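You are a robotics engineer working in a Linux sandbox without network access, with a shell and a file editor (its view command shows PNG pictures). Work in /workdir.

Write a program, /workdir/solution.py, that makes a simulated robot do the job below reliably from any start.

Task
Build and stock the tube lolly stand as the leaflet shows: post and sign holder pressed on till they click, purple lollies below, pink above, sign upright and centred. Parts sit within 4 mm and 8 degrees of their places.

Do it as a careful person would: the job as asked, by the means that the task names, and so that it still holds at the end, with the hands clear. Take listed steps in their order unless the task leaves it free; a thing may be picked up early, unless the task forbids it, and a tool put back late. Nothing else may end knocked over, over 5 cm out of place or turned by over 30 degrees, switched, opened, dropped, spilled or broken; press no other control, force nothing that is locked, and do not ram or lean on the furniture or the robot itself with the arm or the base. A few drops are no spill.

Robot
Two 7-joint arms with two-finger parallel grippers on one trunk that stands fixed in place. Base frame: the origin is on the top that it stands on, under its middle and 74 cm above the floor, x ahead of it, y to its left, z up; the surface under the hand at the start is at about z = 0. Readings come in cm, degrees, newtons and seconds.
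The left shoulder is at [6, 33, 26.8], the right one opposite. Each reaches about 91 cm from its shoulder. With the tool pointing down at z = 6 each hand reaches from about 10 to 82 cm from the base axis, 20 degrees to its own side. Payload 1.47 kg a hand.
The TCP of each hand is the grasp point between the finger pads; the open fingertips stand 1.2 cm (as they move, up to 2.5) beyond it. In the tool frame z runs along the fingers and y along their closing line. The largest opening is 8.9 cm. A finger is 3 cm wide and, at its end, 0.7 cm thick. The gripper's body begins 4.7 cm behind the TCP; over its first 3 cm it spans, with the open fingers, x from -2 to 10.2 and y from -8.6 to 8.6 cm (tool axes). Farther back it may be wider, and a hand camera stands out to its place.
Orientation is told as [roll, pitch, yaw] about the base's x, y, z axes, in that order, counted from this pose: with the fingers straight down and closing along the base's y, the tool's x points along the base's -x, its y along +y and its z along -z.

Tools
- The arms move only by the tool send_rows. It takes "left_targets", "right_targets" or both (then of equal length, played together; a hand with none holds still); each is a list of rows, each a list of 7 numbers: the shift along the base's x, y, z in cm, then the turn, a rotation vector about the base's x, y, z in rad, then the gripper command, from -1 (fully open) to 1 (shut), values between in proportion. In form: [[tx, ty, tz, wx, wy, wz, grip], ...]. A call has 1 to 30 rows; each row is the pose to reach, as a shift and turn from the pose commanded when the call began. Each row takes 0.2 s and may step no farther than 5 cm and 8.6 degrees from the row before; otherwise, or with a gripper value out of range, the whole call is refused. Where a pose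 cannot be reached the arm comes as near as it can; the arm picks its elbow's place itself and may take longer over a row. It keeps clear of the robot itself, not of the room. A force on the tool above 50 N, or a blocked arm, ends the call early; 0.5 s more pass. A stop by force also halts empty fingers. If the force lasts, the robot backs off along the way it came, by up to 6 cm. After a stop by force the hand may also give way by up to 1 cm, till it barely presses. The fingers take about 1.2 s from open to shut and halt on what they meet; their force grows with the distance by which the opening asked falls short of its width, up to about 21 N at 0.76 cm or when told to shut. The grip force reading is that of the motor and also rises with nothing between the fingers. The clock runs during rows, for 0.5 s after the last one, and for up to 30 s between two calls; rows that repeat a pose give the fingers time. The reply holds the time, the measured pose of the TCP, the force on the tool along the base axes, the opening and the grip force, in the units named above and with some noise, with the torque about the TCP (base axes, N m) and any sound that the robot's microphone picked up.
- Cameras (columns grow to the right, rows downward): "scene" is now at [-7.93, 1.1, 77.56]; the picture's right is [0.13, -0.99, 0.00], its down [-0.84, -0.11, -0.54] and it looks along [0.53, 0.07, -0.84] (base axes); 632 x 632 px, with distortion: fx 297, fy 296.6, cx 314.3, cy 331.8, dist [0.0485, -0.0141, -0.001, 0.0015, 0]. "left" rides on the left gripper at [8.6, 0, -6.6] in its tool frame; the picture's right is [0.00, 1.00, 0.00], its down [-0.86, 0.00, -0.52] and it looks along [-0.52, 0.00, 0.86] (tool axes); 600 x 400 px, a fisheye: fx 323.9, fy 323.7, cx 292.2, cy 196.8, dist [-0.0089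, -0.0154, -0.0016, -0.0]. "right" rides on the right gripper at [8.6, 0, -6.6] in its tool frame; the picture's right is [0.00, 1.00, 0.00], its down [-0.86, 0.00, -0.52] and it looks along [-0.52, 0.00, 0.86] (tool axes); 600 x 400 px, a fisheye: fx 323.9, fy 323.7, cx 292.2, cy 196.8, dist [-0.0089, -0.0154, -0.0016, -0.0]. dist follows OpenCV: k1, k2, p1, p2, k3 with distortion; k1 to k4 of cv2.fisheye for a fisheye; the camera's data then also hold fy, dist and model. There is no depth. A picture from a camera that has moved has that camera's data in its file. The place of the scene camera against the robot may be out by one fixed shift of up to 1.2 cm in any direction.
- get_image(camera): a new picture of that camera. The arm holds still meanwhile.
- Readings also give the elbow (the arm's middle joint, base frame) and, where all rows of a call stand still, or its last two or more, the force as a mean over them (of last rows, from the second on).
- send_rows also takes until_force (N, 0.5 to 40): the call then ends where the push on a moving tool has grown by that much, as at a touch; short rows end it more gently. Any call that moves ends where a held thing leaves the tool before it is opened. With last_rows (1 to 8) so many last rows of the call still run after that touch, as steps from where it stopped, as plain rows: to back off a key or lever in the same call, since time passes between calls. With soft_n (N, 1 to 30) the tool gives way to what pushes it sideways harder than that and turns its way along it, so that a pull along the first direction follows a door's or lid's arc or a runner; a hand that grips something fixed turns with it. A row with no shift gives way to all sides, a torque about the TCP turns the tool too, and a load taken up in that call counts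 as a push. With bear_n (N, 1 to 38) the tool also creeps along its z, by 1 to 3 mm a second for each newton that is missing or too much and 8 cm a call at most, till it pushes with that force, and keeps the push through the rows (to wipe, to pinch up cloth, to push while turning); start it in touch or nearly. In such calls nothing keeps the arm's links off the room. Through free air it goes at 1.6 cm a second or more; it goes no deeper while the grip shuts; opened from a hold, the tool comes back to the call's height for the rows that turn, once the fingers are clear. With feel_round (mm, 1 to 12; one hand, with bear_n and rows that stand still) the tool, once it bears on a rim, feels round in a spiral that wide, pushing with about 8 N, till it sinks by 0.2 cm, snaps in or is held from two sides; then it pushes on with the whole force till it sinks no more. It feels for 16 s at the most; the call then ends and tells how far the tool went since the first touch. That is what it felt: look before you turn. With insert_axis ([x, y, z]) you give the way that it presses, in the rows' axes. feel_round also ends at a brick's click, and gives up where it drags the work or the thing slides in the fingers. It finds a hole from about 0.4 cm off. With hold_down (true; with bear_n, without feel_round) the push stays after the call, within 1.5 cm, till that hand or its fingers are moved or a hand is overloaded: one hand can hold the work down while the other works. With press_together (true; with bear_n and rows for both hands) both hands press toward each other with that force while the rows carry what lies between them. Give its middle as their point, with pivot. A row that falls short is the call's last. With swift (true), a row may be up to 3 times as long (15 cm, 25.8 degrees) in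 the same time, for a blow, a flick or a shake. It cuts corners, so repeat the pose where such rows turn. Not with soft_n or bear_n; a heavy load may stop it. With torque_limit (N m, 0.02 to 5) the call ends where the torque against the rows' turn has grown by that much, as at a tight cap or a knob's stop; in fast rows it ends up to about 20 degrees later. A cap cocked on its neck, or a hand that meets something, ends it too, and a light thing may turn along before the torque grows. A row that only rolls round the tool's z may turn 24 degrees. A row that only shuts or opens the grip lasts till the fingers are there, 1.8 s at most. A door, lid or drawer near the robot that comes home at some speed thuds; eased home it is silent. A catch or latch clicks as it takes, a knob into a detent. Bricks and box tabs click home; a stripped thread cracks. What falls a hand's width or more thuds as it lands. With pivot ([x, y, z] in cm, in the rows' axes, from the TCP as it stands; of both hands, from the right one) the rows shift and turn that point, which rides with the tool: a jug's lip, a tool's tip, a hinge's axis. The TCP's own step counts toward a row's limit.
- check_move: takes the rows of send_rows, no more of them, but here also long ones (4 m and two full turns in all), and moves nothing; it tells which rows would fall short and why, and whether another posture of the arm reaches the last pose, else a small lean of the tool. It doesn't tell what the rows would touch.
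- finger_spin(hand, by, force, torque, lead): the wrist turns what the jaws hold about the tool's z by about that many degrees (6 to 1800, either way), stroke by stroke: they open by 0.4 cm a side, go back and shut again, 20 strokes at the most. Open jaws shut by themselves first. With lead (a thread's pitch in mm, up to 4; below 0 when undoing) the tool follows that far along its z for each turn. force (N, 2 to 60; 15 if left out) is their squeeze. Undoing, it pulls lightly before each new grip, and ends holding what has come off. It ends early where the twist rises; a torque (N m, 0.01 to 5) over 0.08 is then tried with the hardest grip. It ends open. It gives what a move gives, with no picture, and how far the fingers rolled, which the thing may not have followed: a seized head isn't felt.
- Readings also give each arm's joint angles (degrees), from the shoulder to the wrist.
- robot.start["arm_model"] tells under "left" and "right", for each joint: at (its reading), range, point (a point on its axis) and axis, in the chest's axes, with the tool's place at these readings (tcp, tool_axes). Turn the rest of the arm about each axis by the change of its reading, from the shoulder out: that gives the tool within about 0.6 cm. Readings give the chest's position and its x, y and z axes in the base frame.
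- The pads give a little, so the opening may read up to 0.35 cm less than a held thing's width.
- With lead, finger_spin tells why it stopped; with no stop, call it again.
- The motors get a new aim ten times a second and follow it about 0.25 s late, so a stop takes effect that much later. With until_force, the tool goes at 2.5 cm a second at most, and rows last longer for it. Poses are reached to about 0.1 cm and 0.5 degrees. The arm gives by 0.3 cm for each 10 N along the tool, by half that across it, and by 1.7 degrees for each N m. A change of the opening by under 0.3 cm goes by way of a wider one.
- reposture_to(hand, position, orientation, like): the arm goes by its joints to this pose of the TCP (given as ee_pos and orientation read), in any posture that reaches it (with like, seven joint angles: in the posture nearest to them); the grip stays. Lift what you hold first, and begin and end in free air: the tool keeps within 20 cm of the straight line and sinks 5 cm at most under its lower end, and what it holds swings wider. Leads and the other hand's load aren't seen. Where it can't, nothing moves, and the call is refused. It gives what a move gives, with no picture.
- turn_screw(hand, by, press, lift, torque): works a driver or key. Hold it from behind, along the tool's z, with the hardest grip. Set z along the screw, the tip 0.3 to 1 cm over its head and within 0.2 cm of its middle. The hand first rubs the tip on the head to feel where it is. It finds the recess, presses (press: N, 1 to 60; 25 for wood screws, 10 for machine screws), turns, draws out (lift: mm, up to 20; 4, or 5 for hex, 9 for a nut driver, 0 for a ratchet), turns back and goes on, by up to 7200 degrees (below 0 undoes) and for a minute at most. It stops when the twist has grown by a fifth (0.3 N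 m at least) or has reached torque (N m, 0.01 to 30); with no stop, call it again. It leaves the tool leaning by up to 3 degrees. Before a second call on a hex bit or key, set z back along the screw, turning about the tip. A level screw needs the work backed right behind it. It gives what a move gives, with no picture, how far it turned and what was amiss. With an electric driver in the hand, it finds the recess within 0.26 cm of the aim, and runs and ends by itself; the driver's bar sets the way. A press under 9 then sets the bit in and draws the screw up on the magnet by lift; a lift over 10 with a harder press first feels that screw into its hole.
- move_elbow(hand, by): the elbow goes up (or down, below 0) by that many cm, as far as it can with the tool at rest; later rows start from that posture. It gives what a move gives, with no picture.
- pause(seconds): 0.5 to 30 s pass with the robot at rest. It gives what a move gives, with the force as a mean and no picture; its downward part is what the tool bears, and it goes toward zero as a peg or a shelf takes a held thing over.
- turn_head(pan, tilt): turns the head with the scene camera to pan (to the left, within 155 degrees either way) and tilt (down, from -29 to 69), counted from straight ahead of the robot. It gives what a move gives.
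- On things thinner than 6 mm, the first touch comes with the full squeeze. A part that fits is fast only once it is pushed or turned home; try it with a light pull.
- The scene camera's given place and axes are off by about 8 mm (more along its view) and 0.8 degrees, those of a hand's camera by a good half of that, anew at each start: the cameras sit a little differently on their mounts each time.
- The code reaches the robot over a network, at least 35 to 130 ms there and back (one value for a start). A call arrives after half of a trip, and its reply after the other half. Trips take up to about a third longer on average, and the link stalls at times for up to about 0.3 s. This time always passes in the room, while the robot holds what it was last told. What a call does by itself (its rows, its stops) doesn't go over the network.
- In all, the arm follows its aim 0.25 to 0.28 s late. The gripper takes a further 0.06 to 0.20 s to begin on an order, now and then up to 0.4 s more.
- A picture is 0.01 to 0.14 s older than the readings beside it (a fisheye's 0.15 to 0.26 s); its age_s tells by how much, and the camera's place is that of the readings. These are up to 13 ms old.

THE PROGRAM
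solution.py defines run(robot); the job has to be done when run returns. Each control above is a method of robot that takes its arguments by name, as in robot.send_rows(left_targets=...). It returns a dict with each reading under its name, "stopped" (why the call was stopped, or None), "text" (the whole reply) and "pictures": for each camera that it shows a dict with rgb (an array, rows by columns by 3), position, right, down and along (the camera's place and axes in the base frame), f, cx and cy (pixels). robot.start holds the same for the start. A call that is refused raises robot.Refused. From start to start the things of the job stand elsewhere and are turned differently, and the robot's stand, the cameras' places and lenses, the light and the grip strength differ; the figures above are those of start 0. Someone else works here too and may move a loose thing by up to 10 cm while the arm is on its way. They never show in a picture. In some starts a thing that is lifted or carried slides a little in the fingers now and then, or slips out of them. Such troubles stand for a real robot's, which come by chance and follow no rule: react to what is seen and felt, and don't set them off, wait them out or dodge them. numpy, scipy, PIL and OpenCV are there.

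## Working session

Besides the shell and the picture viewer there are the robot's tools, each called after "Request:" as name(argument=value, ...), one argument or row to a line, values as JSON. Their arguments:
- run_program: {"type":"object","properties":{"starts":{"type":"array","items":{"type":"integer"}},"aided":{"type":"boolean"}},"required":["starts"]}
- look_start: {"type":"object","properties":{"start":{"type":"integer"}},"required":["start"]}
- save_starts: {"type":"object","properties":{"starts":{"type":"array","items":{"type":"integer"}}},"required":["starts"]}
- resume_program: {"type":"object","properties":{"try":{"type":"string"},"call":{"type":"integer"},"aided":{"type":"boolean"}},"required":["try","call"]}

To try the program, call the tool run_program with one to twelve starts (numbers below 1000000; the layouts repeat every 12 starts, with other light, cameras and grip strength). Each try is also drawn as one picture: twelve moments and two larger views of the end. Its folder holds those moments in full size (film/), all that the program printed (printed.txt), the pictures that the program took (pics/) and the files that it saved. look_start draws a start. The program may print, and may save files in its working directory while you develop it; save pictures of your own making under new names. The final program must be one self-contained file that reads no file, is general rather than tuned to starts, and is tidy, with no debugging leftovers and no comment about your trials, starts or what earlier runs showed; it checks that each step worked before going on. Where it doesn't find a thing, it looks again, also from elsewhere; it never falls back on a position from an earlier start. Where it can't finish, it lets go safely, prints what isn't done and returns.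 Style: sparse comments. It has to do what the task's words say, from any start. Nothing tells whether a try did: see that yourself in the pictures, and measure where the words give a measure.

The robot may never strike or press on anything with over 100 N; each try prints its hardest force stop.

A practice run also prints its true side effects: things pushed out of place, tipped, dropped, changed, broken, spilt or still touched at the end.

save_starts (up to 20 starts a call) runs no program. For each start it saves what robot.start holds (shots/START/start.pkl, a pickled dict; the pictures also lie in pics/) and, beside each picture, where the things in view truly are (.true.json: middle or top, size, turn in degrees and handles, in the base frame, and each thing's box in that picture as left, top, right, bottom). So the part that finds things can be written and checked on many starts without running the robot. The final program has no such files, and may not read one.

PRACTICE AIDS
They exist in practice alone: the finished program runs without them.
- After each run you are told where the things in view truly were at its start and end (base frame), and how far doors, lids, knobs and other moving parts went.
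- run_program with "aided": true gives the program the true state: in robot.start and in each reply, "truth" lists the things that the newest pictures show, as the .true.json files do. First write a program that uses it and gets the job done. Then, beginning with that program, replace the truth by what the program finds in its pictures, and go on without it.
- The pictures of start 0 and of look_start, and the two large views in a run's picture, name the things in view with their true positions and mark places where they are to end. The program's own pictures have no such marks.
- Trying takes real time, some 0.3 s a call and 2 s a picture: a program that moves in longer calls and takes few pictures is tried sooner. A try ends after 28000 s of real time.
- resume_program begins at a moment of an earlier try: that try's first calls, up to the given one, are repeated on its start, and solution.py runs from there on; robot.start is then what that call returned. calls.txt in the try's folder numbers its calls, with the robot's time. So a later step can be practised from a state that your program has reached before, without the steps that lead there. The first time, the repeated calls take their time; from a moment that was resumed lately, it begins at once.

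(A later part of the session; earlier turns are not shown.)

Request:
run_program(
  starts=[149,150,151,152,153,154,155,156,157,158,159,160],
)

```text
start 149: the program ran to its end; ended at 882 s after 470 calls; force stops 0; side effects: none; picture: runs/059_start149/film.png
truly, at the start (base frame, cm): weighted stand foot middle [37.4, 5.3, 1.9], turned -82.0 degrees; upper tier middle [25.0, 24.3, 1.2], turned -92.0 degrees; stand sign middle [21.2, -15.0, 5.1], turned -91.0 degrees; purple tube lolly middle [46.1, 28.6, 4.0], turned 133.0 degrees; purple tube lolly middle [8.8, 19.1, 4.0], turned -125.0 degrees; purple tube lolly middle [42.2, 22.3, 4.0], turned -62.0 degrees; purple tube lolly middle [34.3, 21.3, 4.0], turned 108.0 degrees; pink tube lolly middle [40.1, -9.1, 4.0], turned -176.0 degrees; pink tube lolly middle [34.5, -7.7, 4.0], turned 3.0 degrees; pink tube lolly middle [23.3, -3.9, 4.0], turned 44.0 degrees; pink tube lolly middle [25.2, -35.9, 4.0], turned -159.0 degrees; stand post middle [17.8, 10.2, 8.2], turned -77.0 degrees; sign holder middle [10.4, -5.2, 3.9], turned -163.0 degrees; grape lolly tray middle [33.0, 39.0, 1.1], turned -90.0 degrees; leaflet middle [59.7, 9.2, 13.3], turned -91.0 degrees; sign rest middle [21.2, -15.0, 1.0], turned -91.0 degrees
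truly, at the end (base frame, cm): weighted stand foot middle [37.4, 5.3, 1.9], turned -82.0 degrees; upper tier middle [37.5, 5.3, 13.8], turned -83.0 degrees; stand sign middle [37.6, 5.5, 25.8], turned -82.0 degrees; purple tube lolly middle [30.9, 4.4, 5.8], turned 36.0 degrees; purple tube lolly middle [38.4, -1.2, 5.8], turned -87.0 degrees; purple tube lolly middle [36.6, 11.9, 5.8], turned -54.0 degrees; purple tube lolly middle [44.0, 6.3, 5.8], turned 59.0 degrees; pink tube lolly middle [40.7, 2.8, 17.0], turned 9.0 degrees; pink tube lolly middle [34.2, 7.8, 17.0], turned 116.0 degrees; pink tube lolly middle [35.0, 2.1, 17.0], turned -8.0 degrees; pink tube lolly middle [39.9, 8.6, 17.0], turned -106.0 degrees; stand post middle [37.4, 5.3, 9.4], turned -82.0 degrees; sign holder middle [37.4, 5.3, 19.0], turned 98.0 degrees; grape lolly tray middle [33.0, 39.0, 1.1], turned -90.0 degrees; strawberry lolly tray middle [33.0, -25.0, 1.1], turned -90.0 degrees; leaflet middle [59.7, 9.2, 13.3], turned -91.0 degrees
Setback: the purple slipped out of the fingers.
The stand is built and stocked.

start 150: the program ran to its end; ended at 897 s after 478 calls; force stops 0; side effects: none; picture: runs/059_start150/film.png
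truly, at the start (base frame, cm): weighted stand foot middle [35.7, 1.4, 1.9], turned 94.0 degrees; upper tier middle [35.9, 19.0, 1.2], turned -86.0 degrees; stand sign middle [19.8, -8.0, 5.1], turned -85.0 degrees; purple tube lolly middle [25.0, 27.0, 4.0], turned 69.0 degrees; purple tube lolly middle [13.2, 25.9, 4.0], turned -121.0 degrees; purple tube lolly middle [45.0, 31.3, 4.0], turned 2.0 degrees; purple tube lolly middle [20.5, 42.7, 4.0], turned 96.0 degrees; pink tube lolly middle [22.9, -19.1, 4.0], turned -123.0 degrees; pink tube lolly middle [44.1, -14.5, 4.0], turned -27.0 degrees; pink tube lolly middle [49.3, -31.6, 4.0], turned 40.0 degrees; pink tube lolly middle [10.8, -2.9, 4.0], turned -123.0 degrees; stand post middle [18.9, 9.7, 8.2], turned -71.0 degrees; sign holder middle [23.2, 17.9, 3.9], turned -82.0 degrees; leaflet middle [58.5, 3.2, 13.3], turned -92.0 degrees; strawberry lolly tray middle [33.0, -25.0, 1.1], turned -90.0 degrees; grape lolly tray middle [33.0, 39.0, 1.1], turned -90.0 degrees
truly, at the end (base frame, cm): weighted stand foot middle [35.7, 1.4, 1.9], turned 94.0 degrees; upper tier middle [35.7, 1.4, 13.8], turned 93.0 degrees; stand sign middle [35.9, 1.5, 25.8], turned -86.0 degrees; purple tube lolly middle [29.2, 0.9, 5.8], turned 13.0 degrees; purple tube lolly middle [36.1, -5.2, 5.8], turned 123.0 degrees; purple tube lolly middle [35.4, 8.0, 5.8], turned -39.0 degrees; purple tube lolly middle [42.4, 1.9, 5.8], turned 8.0 degrees; pink tube lolly middle [38.5, 4.5, 17.0], turned -74.0 degrees; pink tube lolly middle [38.8, -1.3, 17.0], turned -115.0 degrees; pink tube lolly middle [33.0, -1.7, 17.0], turned 73.0 degrees; pink tube lolly middle [32.7, 4.1, 17.0], turned 38.0 degrees; stand post middle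 [35.7, 1.4, 9.4], turned -86.0 degrees; sign holder middle [35.7, 1.4, 19.0], turned -86.0 degrees; grape lolly tray middle [33.0, 39.0, 1.1], turned -90.0 degrees; strawberry lolly tray middle [33.0, -25.0, 1.1], turned -90.0 degrees
Setback: the pink slipped out of the fingers.
The stand is built and stocked.

start 151: the program ran to its end; ended at 746 s after 396 calls; force stops 0; side effects: none; picture: runs/059_start151/film.png
truly, at the start (base frame, cm): weighted stand foot middle [39.5, 4.4, 1.9], turned -3.0 degrees; upper tier middle [38.0, 22.4, 1.2], turned 177.0 degrees; purple tube lolly middle [39.2, 38.0, 4.4], turned 35.0 degrees; purple tube lolly middle [51.6, 37.8, 4.0], turned 59.0 degrees; purple tube lolly middle [32.0, 54.0, 4.0], turned -80.0 degrees; pink tube lolly middle [27.2, 1.0, 4.0], turned 80.0 degrees; stand post middle [16.8, 20.1, 8.2], turned -60.0 degrees; sign holder middle [24.3, 8.5, 1.7], turned -58.0 degrees; grape lolly tray middle [35.8, 39.4, 1.1], turned -91.0 degrees; leaflet middle [61.0, 4.2, 13.3], turned -90.0 degrees; strawberry lolly tray middle [33.0, -25.0, 1.1], turned -90.0 degrees; gumball refill box middle [57.0, 79.0, 5.0], turned -98.0 degrees
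truly, at the end (base frame, cm): weighted stand foot middle [39.5, 4.4, 1.9], turned -3.0 degrees; upper tier middle [39.5, 4.4, 13.8], turned 177.0 degrees; stand sign middle [39.5, 4.5, 25.8], turned -3.0 degrees; purple tube lolly middle [32.8, 4.7, 5.8], turned 62.0 degrees; purple tube lolly middle [39.2, -2.1, 5.8], turned -35.0 degrees; purple tube lolly middle [46.1, 4.2, 5.8], turned -29.0 degrees; purple tube lolly middle [39.8, 11.0, 5.8], turned -142.0 degrees; pink tube lolly middle [42.5, 7.1, 17.0], turned -28.0 degrees; pink tube lolly middle [36.8, 7.5, 17.0], turned 153.0 degrees; pink tube lolly middle [36.4, 1.6, 17.0], turned -105.0 degrees; pink tube lolly middle [42.3, 1.4, 17.0], turned -157.0 degrees; stand post middle [39.5, 4.4, 9.4], turned -3.0 degrees; sign holder middle [39.5, 4.4, 19.0], turned -3.0 degrees; grape lolly tray middle [35.8, 39.4, 1.1], turned -91.0 degrees; strawberry lolly tray middle [33.0, -25.0, 1.1], turned -90.0 degrees
The stand is built and stocked.

start 152: the program ran to its end; ended at 947 s after 473 calls; force stops 0; side effects: none; picture: runs/059_start152/film.png
truly, at the start (base frame, cm): weighted stand foot middle [39.3, -5.7, 1.9], turned -86.0 degrees; upper tier middle [13.4, 19.2, 1.2], turned -12.0 degrees; stand sign middle [11.6, -14.1, 5.1], turned -86.0 degrees; purple tube lolly middle [42.3, 7.1, 4.0], turned 139.0 degrees; purple tube lolly middle [51.9, 38.3, 4.0], turned 41.0 degrees; purple tube lolly middle [44.1, 14.4, 4.0], turned 100.0 degrees; purple tube lolly middle [37.1, 7.5, 4.0], turned -16.0 degrees; pink tube lolly middle [24.9, -11.7, 4.0], turned -74.0 degrees; pink tube lolly middle [32.8, -22.7, 4.0], turned -56.0 degrees; pink tube lolly middle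 [37.1, -51.0, 4.0], turned -114.0 degrees; pink tube lolly middle [21.8, -38.3, 4.0], turned -151.0 degrees; stand post middle [20.1, 6.1, 8.2], turned -129.0 degrees; sign holder middle [22.5, -17.7, 3.9], turned -73.0 degrees; strawberry lolly tray middle [33.0, -35.0, 1.1], turned -90.0 degrees; leaflet middle [61.4, -8.1, 13.3], turned -91.0 degrees; parts block middle [17.9, 3.3, 1.3], turned -129.0 degrees
truly, at the end (base frame, cm): weighted stand foot middle [39.3, -5.7, 1.9], turned -86.0 degrees; upper tier middle [39.3, -5.7, 13.8], turned 95.0 degrees; stand sign middle [39.4, -5.6, 25.8], turned -86.0 degrees; purple tube lolly middle [39.7, -12.2, 5.8], turned 128.0 degrees; purple tube lolly middle [45.9, -5.3, 5.8], turned 90.0 degrees; purple tube lolly middle [38.9, 0.9, 5.8], turned 88.0 degrees; purple tube lolly middle [32.7, -6.1, 5.8], turned -73.0 degrees; pink tube lolly middle [42.5, -8.3, 17.0], turned -175.0 degrees; pink tube lolly middle [36.7, -8.8, 17.0], turned -36.0 degrees; pink tube lolly middle [36.2, -3.0, 17.0], turned -108.0 degrees; pink tube lolly middle [42.0, -2.5, 17.0], turned -102.0 degrees; stand post middle [39.3, -5.7, 9.4], turned -86.0 degrees; sign holder middle [39.3, -5.7, 19.0], turned -86.0 degrees; strawberry lolly tray middle [33.0, -35.0, 1.1], turned -90.0 degrees; grape lolly tray middle [33.0, 29.0, 1.1], turned -90.0 degrees; leaflet middle [61.4, -8.1, 13.3], turned -91.0 degrees
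Setback: the purple slipped out of the fingers.
The stand is built and stocked.

start 153: the program ran to its end; ended at 875 s after 429 calls; force stops 0; side effects: none; picture: runs/059_start153/film.png
truly, at the start (base frame, cm): weighted stand foot middle [33.6, 3.1, 1.9], turned -90.0 degrees; upper tier middle [15.6, 17.6, 1.2], turned -59.0 degrees; stand sign middle [16.0, -13.9, 5.1], turned -76.0 degrees; purple tube lolly middle [28.2, 44.9, 4.0], turned 146.0 degrees; purple tube lolly middle [16.4, 36.4, 4.0], turned -135.0 degrees; purple tube lolly middle [27.0, 22.1, 4.0], turned -43.0 degrees; pink tube lolly middle [20.1, -4.1, 4.0], turned -31.0 degrees; pink tube lolly middle [24.1, -17.3, 4.0], turned 42.0 degrees; pink tube lolly middle [4.7, -15.8, 4.0], turned -3.0 degrees; pink tube lolly middle [29.2, -33.9, 4.4], turned 150.0 degrees; stand post middle [13.0, 4.2, 8.2], turned -90.0 degrees; sign holder middle [29.4, -15.7, 3.9], turned 163.0 degrees; leaflet middle [55.6, -1.6, 13.3], turned -89.0 degrees; grape lolly tray middle [28.0, 34.0, 1.1], turned -90.0 degrees; sign rest middle [16.0, -13.9, 1.0], turned -76.0 degrees; parts block middle [13.0, 0.7, 1.3], turned -90.0 degrees
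truly, at the end (base frame, cm): weighted stand foot middle [33.6, 3.1, 1.9], turned -90.0 degrees; upper tier middle [33.7, 3.1, 13.8], turned -91.0 degrees; stand sign middle [33.6, 3.1, 25.8], turned -90.0 degrees; purple tube lolly middle [33.7, 9.6, 5.8], turned 26.0 degrees; purple tube lolly middle [40.3, 3.0, 5.8], turned 135.0 degrees; purple tube lolly middle [33.7, -3.6, 5.8], turned 85.0 degrees; purple tube lolly middle [27.0, 3.0, 5.8], turned -73.0 degrees; pink tube lolly middle [36.6, 0.1, 17.0], turned 43.0 degrees; pink tube lolly middle [30.8, 6.1, 17.0], turned 163.0 degrees; pink tube lolly middle [36.6, 5.9, 17.0], turned 11.0 degrees; pink tube lolly middle [30.7, 0.2, 17.0], turned 180.0 degrees; stand post middle [33.6, 3.1, 9.4], turned -91.0 degrees; sign holder middle [33.6, 3.0, 19.0], turned -90.0 degrees; strawberry lolly tray middle [34.5, -34.0, 1.1], turned -120.0 degrees; grape lolly tray middle [28.0, 34.0, 1.1], turned -90.0 degrees
The stand is built and stocked.

start 154: the program ran to its end; ended at 889 s after 458 calls; force stops 0; side effects: none; picture: runs/059_start154/film.png
truly, at the start (base frame, cm): weighted stand foot middle [40.5, 1.0, 1.9], turned 0.0 degrees; upper tier middle [36.4, 20.7, 1.2], turned -93.0 degrees; stand sign middle [21.9, -12.3, 5.1], turned -84.0 degrees; purple tube lolly middle [20.3, 27.3, 4.0], turned 2.0 degrees; purple tube lolly middle [25.9, 23.5, 4.0], turned -78.0 degrees; purple tube lolly middle [45.8, 37.4, 4.0], turned 176.0 degrees; purple tube lolly middle [22.8, 49.9, 4.0], turned 73.0 degrees; pink tube lolly middle [31.1, -17.7, 4.0], turned 175.0 degrees; pink tube lolly middle [44.0, -13.2, 4.0], turned 102.0 degrees; pink tube lolly middle [27.7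, -6.3, 4.0], turned -20.0 degrees; pink tube lolly middle [44.5, -31.1, 4.0], turned -41.0 degrees; stand post middle [22.6, 9.7, 8.2], turned -109.0 degrees; sign holder middle [13.7, 18.4, 3.9], turned -149.0 degrees; grape lolly tray middle [33.0, 39.0, 1.1], turned -90.0 degrees; leaflet middle [61.4, 5.7, 13.3], turned -90.0 degrees; parts block middle [21.5, 6.4, 1.3], turned -109.0 degrees
truly, at the end (base frame, cm): weighted stand foot middle [40.5, 1.0, 1.9], turned 0.0 degrees; upper tier middle [40.5, 1.0, 13.8], turned 2.0 degrees; stand sign middle [40.5, 1.0, 25.8], turned 0.0 degrees; purple tube lolly middle [40.5, -5.6, 5.8], turned -28.0 degrees; purple tube lolly middle [47.2, 1.0, 5.8], turned -123.0 degrees; purple tube lolly middle [34.0, 1.0, 5.8], turned 130.0 degrees; purple tube lolly middle [40.6, 7.6, 5.8], turned -2.0 degrees; pink tube lolly middle [43.3, 4.1, 17.0], turned -155.0 degrees; pink tube lolly middle [43.5, -1.8, 17.0], turned -106.0 degrees; pink tube lolly middle [37.6, 3.8, 17.0], turned 101.0 degrees; pink tube lolly middle [37.7, -1.9, 17.0], turned 22.0 degrees; stand post middle [40.5, 1.0, 9.4], turned 0.0 degrees; sign holder middle [40.5, 1.0, 19.0], turned -180.0 degrees; grape lolly tray middle [33.0, 39.0, 1.1], turned -90.0 degrees; strawberry lolly tray middle [33.9, -25.5, 1.1], turned -86.0 degrees
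Setback: the fingers shut to 0.0 cm on the tier part.
The stand is built and stocked.

start 155: the program ran to its end; ended at 893 s after 462 calls; force stops 0; side effects: none; picture: runs/059_start155/film.png
truly, at the start (base frame, cm): weighted stand foot middle [35.3, 7.7, 1.9], turned -81.0 degrees; upper tier middle [14.6, 21.5, 1.2], turned 3.0 degrees; stand sign middle [23.2, -9.7, 5.1], turned -93.0 degrees; purple tube lolly middle [21.5, 40.1, 4.0], turned -33.0 degrees; purple tube lolly middle [34.6, 49.5, 4.0], turned -44.0 degrees; purple tube lolly middle [44.2, 20.9, 4.0], turned -128.0 degrees; purple tube lolly middle [33.1, 27.9, 4.0], turned -94.0 degrees; pink tube lolly middle [41.4, -16.4, 4.0], turned 129.0 degrees; pink tube lolly middle [41.4, -31.5, 4.4], turned -46.0 degrees; pink tube lolly middle [14.6, -19.5, 4.0], turned -55.0 degrees; pink tube lolly middle [29.7, -10.7, 4.0], turned 81.0 degrees; stand post middle [16.2, 9.1, 8.2], turned -84.0 degrees; sign holder middle [13.2, -10.4, 3.9], turned 172.0 degrees; leaflet middle [59.7, -1.0, 13.3], turned -94.0 degrees; grape lolly tray middle [33.0, 39.0, 1.1], turned -90.0 degrees; sign rest middle [23.2, -9.7, 1.0], turned -93.0 degrees
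truly, at the end (base frame, cm): weighted stand foot middle [35.4, 7.7, 1.9], turned -81.0 degrees; upper tier middle [35.3, 7.7, 13.8], turned 99.0 degrees; stand sign middle [35.2, 7.8, 25.8], turned -81.0 degrees; purple tube lolly middle [36.4, 1.2, 5.8], turned -99.0 degrees; purple tube lolly middle [28.9, 6.7, 5.8], turned 175.0 degrees; purple tube lolly middle [41.9, 8.7, 5.8], turned -120.0 degrees; purple tube lolly middle [34.4, 14.2, 5.8], turned -130.0 degrees; pink tube lolly middle [32.9, 4.4, 17.0], turned 138.0 degrees; pink tube lolly middle [32.0, 10.2, 17.0], turned 114.0 degrees; pink tube lolly middle [37.8, 11.0, 17.0], turned -16.0 degrees; pink tube lolly middle [38.7, 5.3, 17.0], turned -121.0 degrees; stand post middle [35.4, 7.7, 9.4], turned -81.0 degrees; sign holder middle [35.3, 7.7, 19.0], turned 99.0 degrees; strawberry lolly tray middle [36.4, -27.9, 1.1], turned -98.0 degrees; grape lolly tray middle [33.0, 39.0, 1.1], turned -90.0 degrees
Setback: the fingers met something on their way to the tier part.
The stand is built and stocked.

start 156: the program ran to its end; ended at 802 s after 412 calls; force stops 0; side effects: none; picture: runs/059_start156/film.png
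truly, at the start (base frame, cm): weighted stand foot middle [36.8, -4.1, 1.9], turned 82.0 degrees; upper tier middle [35.0, 17.2, 1.2], turned 46.0 degrees; stand sign middle [20.5, -8.8, 5.1], turned -68.0 degrees; purple tube lolly middle [30.7, 51.3, 4.0], turned -66.0 degrees; purple tube lolly middle [48.6, 39.6, 4.0], turned -71.0 degrees; purple tube lolly middle [22.3, 19.3, 4.0], turned 115.0 degrees; purple tube lolly middle [46.8, 28.1, 4.0], turned 18.0 degrees; pink tube lolly middle [14.6, -18.0, 4.0], turned 124.0 degrees; pink tube lolly middle [31.0, -16.5, 4.0], turned 3.0 degrees; pink tube lolly middle [20.2, -16.9, 4.0], turned 93.0 degrees; pink tube lolly middle [37.7, -36.1, 4.0], turned -101.0 degrees; stand post middle [19.4, 11.4, 8.2], turned -108.0 degrees; leaflet middle [59.6, 10.8, 13.3], turned -90.0 degrees; grape lolly tray middle [33.0, 39.0, 1.1], turned -90.0 degrees; parts block middle [18.4, 8.1, 1.3], turned -108.0 degrees; sign rest middle [20.5, -8.8, 1.0], turned -68.0 degrees
truly, at the end (base frame, cm): weighted stand foot middle [36.8, -4.2, 1.9], turned 82.0 degrees; upper tier middle [36.8, -4.2, 13.8], turned -98.0 degrees; stand sign middle [37.0, -4.2, 25.8], turned -98.0 degrees; purple tube lolly middle [30.2, -3.2, 5.8], turned -149.0 degrees; purple tube lolly middle [37.7, 2.3, 5.8], turned -124.0 degrees; purple tube lolly middle [35.9, -10.6, 5.8], turned 122.0 degrees; purple tube lolly middle [43.3, -5.0, 5.8], turned 40.0 degrees; pink tube lolly middle [34.4, -0.9, 17.0], turned 71.0 degrees; pink tube lolly middle [40.1, -1.7, 17.0], turned 9.0 degrees; pink tube lolly middle [39.2, -7.4, 17.0], turned 176.0 degrees; pink tube lolly middle [33.5, -6.6, 17.0], turned -80.0 degrees; stand post middle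 [36.8, -4.2, 9.4], turned -98.0 degrees; sign holder middle [36.8, -4.2, 19.0], turned -98.0 degrees; grape lolly tray middle [33.0, 39.0, 1.1], turned -90.0 degrees; strawberry lolly tray middle [33.0, -25.0, 1.1], turned -90.0 degrees; leaflet middle [59.6, 10.8, 13.3], turned -90.0 degrees
The stand is built and stocked.

start 157: the program ran to its end; ended at 877 s after 438 calls; force stops 0; side effects: none; picture: runs/059_start157/film.png
truly, at the start (base frame, cm): weighted stand foot middle [35.8, 6.4, 1.9], turned -90.0 degrees; upper tier middle [34.1, 23.3, 1.2], turned -98.0 degrees; stand sign middle [29.3, -8.8, 5.1], turned -123.0 degrees; purple tube lolly middle [19.4, 18.9, 4.0], turned 9.0 degrees; purple tube lolly middle [38.9, 50.4, 4.0], turned 110.0 degrees; purple tube lolly middle [13.8, 43.5, 4.0], turned 22.0 degrees; purple tube lolly middle [6.8, 12.1, 4.0], turned 19.0 degrees; pink tube lolly middle [48.2, -19.1, 4.0], turned -57.0 degrees; pink tube lolly middle [35.5, -33.9, 4.4], turned 132.0 degrees; pink tube lolly middle [29.3, -22.8, 4.4], turned -167.0 degrees; pink tube lolly middle [26.5, -16.5, 4.0], turned -11.0 degrees; stand post middle [20.3, 10.2, 8.2], turned -83.0 degrees; sign holder middle [23.6, -4.0, 0.8], turned 176.0 degrees; sign rest middle [29.3, -8.9, 1.0], turned -123.0 degrees; leaflet middle [57.8, 14.1, 13.3], turned -91.0 degrees; strawberry lolly tray middle [33.6, -29.0, 1.1], turned -102.0 degrees
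truly, at the end (base frame, cm): weighted stand foot middle [35.8, 6.4, 1.9], turned -90.0 degrees; upper tier middle [35.8, 6.4, 13.8], turned 90.0 degrees; stand sign middle [35.7, 6.5, 25.8], turned -90.0 degrees; purple tube lolly middle [35.8, -0.1, 5.8], turned -6.0 degrees; purple tube lolly middle [35.8, 13.0, 5.8], turned 19.0 degrees; purple tube lolly middle [42.4, 6.3, 5.8], turned -98.0 degrees; purple tube lolly middle [29.2, 6.4, 5.8], turned 33.0 degrees; pink tube lolly middle [32.9, 3.6, 17.0], turned -43.0 degrees; pink tube lolly middle [38.7, 3.5, 17.0], turned 101.0 degrees; pink tube lolly middle [32.9, 9.4, 17.0], turned 12.0 degrees; pink tube lolly middle [38.7, 9.3, 17.0], turned 109.0 degrees; stand post middle [35.8, 6.4, 9.4], turned -90.0 degrees; sign holder middle [35.7, 6.4, 19.0], turned -90.0 degrees; strawberry lolly tray middle [33.6, -29.0, 1.1], turned -102.0 degrees; leaflet middle [57.8, 14.1, 13.3], turned -91.0 degrees; grape lolly tray middle [33.0, 39.0, 1.1], turned -90.0 degrees
The stand is built and stocked.

start 158: the program ran to its end; ended at 877 s after 425 calls; force stops 0; side effects: none; picture: runs/059_start158/film.png
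truly, at the start (base frame, cm): weighted stand foot middle [35.1, 10.8, 1.9], turned -93.0 degrees; upper tier middle [24.6, 28.4, 1.2], turned -79.0 degrees; stand sign middle [22.2, -6.0, 5.1], turned -91.0 degrees; purple tube lolly middle [39.0, 24.0, 4.0], turned -86.0 degrees; purple tube lolly middle [12.8, 24.4, 4.0], turned -122.0 degrees; purple tube lolly middle [52.7, 31.3, 4.0], turned 41.0 degrees; purple tube lolly middle [44.7, 54.0, 4.0], turned 117.0 degrees; pink tube lolly middle [14.5, 0.4, 4.0], turned -29.0 degrees; pink tube lolly middle [15.6, -13.9, 4.0], turned 21.0 degrees; pink tube lolly middle [39.2, -9.5, 4.0], turned -131.0 degrees; pink tube lolly middle [23.5, -16.8, 4.0], turned -7.0 degrees; stand post middle [18.5, 15.8, 8.2], turned -94.0 degrees; sign holder middle [31.0, -3.1, 3.9], turned 98.0 degrees; leaflet middle [56.4, 4.4, 13.3], turned -90.0 degrees; grape lolly tray middle [33.0, 44.0, 1.1], turned -90.0 degrees; strawberry lolly tray middle [36.6, -17.4, 1.1], turned -104.0 degrees
truly, at the end (base frame, cm): weighted stand foot middle [35.1, 10.8, 1.9], turned -93.0 degrees; upper tier middle [35.1, 10.8, 13.8], turned -92.0 degrees; stand sign middle [35.2, 10.8, 25.8], turned -93.0 degrees; purple tube lolly middle [35.5, 17.4, 5.8], turned -89.0 degrees; purple tube lolly middle [41.8, 10.5, 5.8], turned 146.0 degrees; purple tube lolly middle [34.8, 4.2, 5.8], turned -51.0 degrees; purple tube lolly middle [28.6, 11.1, 5.8], turned 39.0 degrees; pink tube lolly middle [32.3, 13.8, 17.0], turned -76.0 degrees; pink tube lolly middle [37.9, 7.8, 17.0], turned -12.0 degrees; pink tube lolly middle [32.1, 8.1, 17.0], turned -134.0 degrees; pink tube lolly middle [38.1, 13.5, 17.0], turned -84.0 degrees; stand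 post middle [35.1, 10.8, 9.4], turned -93.0 degrees; sign holder middle [35.2, 10.8, 19.0], turned 87.0 degrees; grape lolly tray middle [33.0, 44.0, 1.1], turned -90.0 degrees; strawberry lolly tray middle [36.6, -17.4, 1.1], turned -104.0 degrees
The stand is built and stocked.

start 159: the program ran to its end; ended at 812 s after 415 calls; force stops 0; side effects: none; picture: runs/059_start159/film.png
truly, at the start (base frame, cm): weighted stand foot middle [36.8, 5.2, 1.9], turned -97.0 degrees; upper tier middle [17.5, 23.2, 1.2], turned 96.0 degrees; stand sign middle [16.3, -14.7, 5.1], turned -63.0 degrees; purple tube lolly middle [54.4, 40.1, 4.0], turned -158.0 degrees; purple tube lolly middle [15.2, 13.3, 4.0], turned 74.0 degrees; purple tube lolly middle [31.8, 32.2, 4.4], turned -62.0 degrees; purple tube lolly middle [33.9, 19.6, 4.0], turned 64.0 degrees; pink tube lolly middle [50.0, -23.4, 4.0], turned 96.0 degrees; pink tube lolly middle [45.5, -28.9, 4.0], turned -65.0 degrees; pink tube lolly middle [37.4, -10.2, 4.0], turned 164.0 degrees; pink tube lolly middle [33.7, -16.1, 4.0], turned -132.0 degrees; stand post middle [21.8, 6.5, 8.2], turned -91.0 degrees; sign holder middle [14.3, -4.8, 3.9], turned 36.0 degrees; grape lolly tray middle [37.3, 30.8, 1.1], turned -89.0 degrees; leaflet middle [59.2, 3.5, 13.3], turned -94.0 degrees; parts block middle [21.8, 3.0, 1.3], turned -91.0 degrees
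truly, at the end (base frame, cm): weighted stand foot middle [36.8, 5.2, 1.9], turned -97.0 degrees; upper tier middle [36.9, 5.2, 13.8], turned 84.0 degrees; stand sign middle [36.9, 5.2, 25.8], turned -97.0 degrees; purple tube lolly middle [36.1, -1.4, 5.8], turned 91.0 degrees; purple tube lolly middle [30.3, 6.0, 5.8], turned 22.0 degrees; purple tube lolly middle [43.4, 4.4, 5.8], turned -99.0 degrees; purple tube lolly middle [37.6, 11.7, 5.8], turned 116.0 degrees; pink tube lolly middle [40.1, 7.8, 17.0], turned -151.0 degrees; pink tube lolly middle [39.4, 2.0, 17.0], turned -134.0 degrees; pink tube lolly middle [34.3, 8.4, 17.0], turned 159.0 degrees; pink tube lolly middle [33.7, 2.7, 17.0], turned -152.0 degrees; stand post middle [36.8, 5.2, 9.4], turned -97.0 degrees; sign holder middle [36.8, 5.2, 19.0], turned 83.0 degrees; grape lolly tray middle [37.3, 30.8, 1.1], turned -89.0 degrees; strawberry lolly tray middle [33.0, -30.0, 1.1], turned -90.0 degrees
The stand is built and stocked.

start 160: the program ran to its end; ended at 809 s after 427 calls; force stops 0; side effects: none; picture: runs/059_start160/film.png
truly, at the start (base frame, cm): weighted stand foot middle [34.1, 5.9, 1.9], turned -92.0 degrees; upper tier middle [17.0, 18.2, 1.2], turned 78.0 degrees; stand sign middle [24.7, -12.5, 5.1], turned -104.0 degrees; purple tube lolly middle [30.1, 20.1, 4.0], turned -30.0 degrees; purple tube lolly middle [42.7, 18.6, 4.0], turned 75.0 degrees; purple tube lolly middle [22.9, 31.2, 4.0], turned 60.0 degrees; purple tube lolly middle [46.5, 34.2, 4.4], turned 64.0 degrees; pink tube lolly middle [37.9, -9.8, 4.0], turned 22.0 degrees; pink tube lolly middle [17.8, -15.4, 4.0], turned -168.0 degrees; pink tube lolly middle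 [6.3, -22.3, 4.0], turned -104.0 degrees; pink tube lolly middle [39.5, -16.0, 4.0], turned -118.0 degrees; stand post middle [17.0, 4.8, 8.2], turned -99.0 degrees; sign holder middle [47.1, -14.0, 3.9], turned -41.0 degrees; sign rest middle [24.7, -12.5, 1.0], turned -104.0 degrees; leaflet middle [61.6, -7.7, 13.3], turned -90.0 degrees; strawberry lolly tray middle [33.0, -30.0, 1.1], turned -90.0 degrees
truly, at the end (base frame, cm): weighted stand foot middle [34.1, 5.9, 1.9], turned -92.0 degrees; upper tier middle [34.1, 5.9, 13.8], turned 90.0 degrees; stand sign middle [34.1, 5.9, 25.8], turned -91.0 degrees; purple tube lolly middle [34.3, 12.5, 5.8], turned -32.0 degrees; purple tube lolly middle [33.9, -0.7, 5.8], turned 44.0 degrees; purple tube lolly middle [40.7, 5.8, 5.8], turned 28.0 degrees; purple tube lolly middle [27.5, 6.1, 5.8], turned 17.0 degrees; pink tube lolly middle [37.0, 3.0, 17.0], turned 7.0 degrees; pink tube lolly middle [31.2, 8.8, 17.0], turned 176.0 degrees; pink tube lolly middle [37.0, 8.9, 17.0], turned -178.0 degrees; pink tube lolly middle [31.2, 3.1, 17.0], turned 166.0 degrees; stand post middle [34.1, 5.9, 9.4], turned -91.0 degrees; sign holder middle [34.1, 6.0, 19.0], turned -92.0 degrees; grape lolly tray middle [41.8, 32.3, 1.1], turned -84.0 degrees; strawberry lolly tray middle [33.0, -30.0, 1.1], turned -90.0 degrees
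The stand is built and stocked.
```

```bash
cd /workdir && mv keep/v3_candidate.py keep/v3.py && cp -r keep/src_1800 keep/src_v3
cp keep/src_wedge/*.py src/; cat src/b_parts.py
```

```text
# ---------------------------------------------------------------- the things

LOLLIES = ("purple", "pink")
FIXTURES = ("leaflet", "tray", "block")
STOCK = {"leaflet": 1, "foot": 1, "tier": 1, "post": 1, "sign": 1, "tray": 2, "block": 1, "purple": 4, "pink": 4, "holder": 1}
FOOT_CUPS = [6.6 * turn("z", a)[:2, 0] for a in (0, 90, 180, 270)]
TIER_CUPS = [4.1 * turn("z", a)[:2, 0] for a in (45, 135, 225, 315)]


def cups(places, bottom, top):
    return [s for x, y in places
            for s in (cylinder(1.41, bottom, top, "teal", x, y), cylinder(1.2, top, top + 0.004, "hole", x, y))]


def lolly(colour, wrapper=None):
    return [cylinder(1.07, 5.25, 8.0, colour, bevel=0.07), cylinder(1.07, 0.0, 5.25, wrapper)]


SHAPES = {
    "foot": [cylinder(8.5, 0, 1.8, "teal"), box(2.64, 2.23, 1.8, 3.8, "teal"), box(1.68, 1.18, 3.8, 3.804, "hole")]
    + cups(FOOT_CUPS, 1.8, 3.2),
    "tier": [cylinder(5.66, 0, 0.4, "teal"), box(2.46, 2.05, 0.4, 2.4, "teal"), box(1.34, 0.88, 2.4, 2.404, "hole")]
    + cups(TIER_CUPS, 0.4, 1.8),
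    "post": [box(1.6, 1.1, 0, 1.8, "teal"), cylinder(1.2, 1.8, 2.7, "teal"), cylinder(1.03, 2.7, 10.3, "teal"),
             cylinder(1.3, 10.3, 10.6, "teal"), box(1.25, 0.83, 10.6, 14.65, "teal")],
    "holder": [box(2.0, 1.6, 0, 1.97, "cream"), cylinder(0.6, 1.97, 5.8, "cream"), box(4.0, 1.18, 5.8, 7.8, "cream")],
    "sign": [box(11, 0.004, *span, "teal", y=y) for span in ((4.02, 9), (0, 2.0)) for y in (-0.15, 0.15)] + [box(11, 0.296, 0, 9)],
    "purple": lolly("purple"),
    "pink": lolly("pink"),
    "leaflet": [Solid(frame((7.0, 0, 13.3), turn("y", 27.8)), (0.15, 21, 15), False, "paper")],
    "tray": [box(13.75, 13.75, 0, 0.4, "wood")]
    + [box(13.75, 0.4, 0.4, 2.2, "wood", y=6.68).moved(upright(0, 0, 0, yaw)) for yaw in (0, 90, 180, 270)],
    "block": [box(13, 6, 0, 0.8, "wood"), box(3.7, 3.3, 0.8, 2.6, "wood", x=-3.5), box(1.2, 0.8, 0.8, 2.3, "wood", x=3.5)],
    "rest": [box(8, 5, 0, 0.6, "wood"), box(8, 2.0, 0.6, 2.0, "wood")],
    "unseen": [box(200, 200, 0, 17), box(60, 200, 0, 27, x=76)],
}
SHAPES |= {kind + " plate": SHAPES[kind][:1] for kind in ("foot", "tier")} | {"held " + kind: lolly(kind, "any") for kind in LOLLIES}


@functools.cache
def outline_points(kind):
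    points = np.vstack([s.edges(np.array([40.0, 3, 5]), 1.5)[0] for s in SHAPES[kind] if s.paint != "hole"])
    return points[np.unique(np.round(points / 0.8), axis=0, return_index=True)[1]]


class Part:
    def __init__(self, kind, pose, seat=None):
        self.kind, self.pose, self.seat, self.lost = kind, pose, seat, False

    @property
    def middle(self):
        return apply(self.pose, outline_points(self.kind).mean(0))

    def solids(self):
        return [s.moved(self.pose) for s in SHAPES[self.kind] if s.paint != "hole"]


TRUNK = [cylinder(4.8, 0, 5.5), cylinder(3.6, 5.5, 9), box(17.5, 5.4, 8.6, 11, x=-1.9),
         rod((-1, 0, 10), (-13, 0, 70), 2.0), box(14, 16, 66, 86, x=-10)]


def finger_solids(tool, width):
    tip, half = fingertip(width), width / 2
    return [s.moved(tool) for side in (-1, 1) for s in (
        box(3.1, 0.7, tip - 4.3, tip, y=side * (half + 0.35)),
        box(2.0, 0.6, tip - 4.3, tip - 1.0, y=side * (half + 1.0)),
        box(2.8, 2.0, tip - 5.6, tip - 3.7, y=side * (half + 1.0)),
        box(2.8, 5.0, -6.5, tip - 4.9, y=side * (half + 2.5)))]
```

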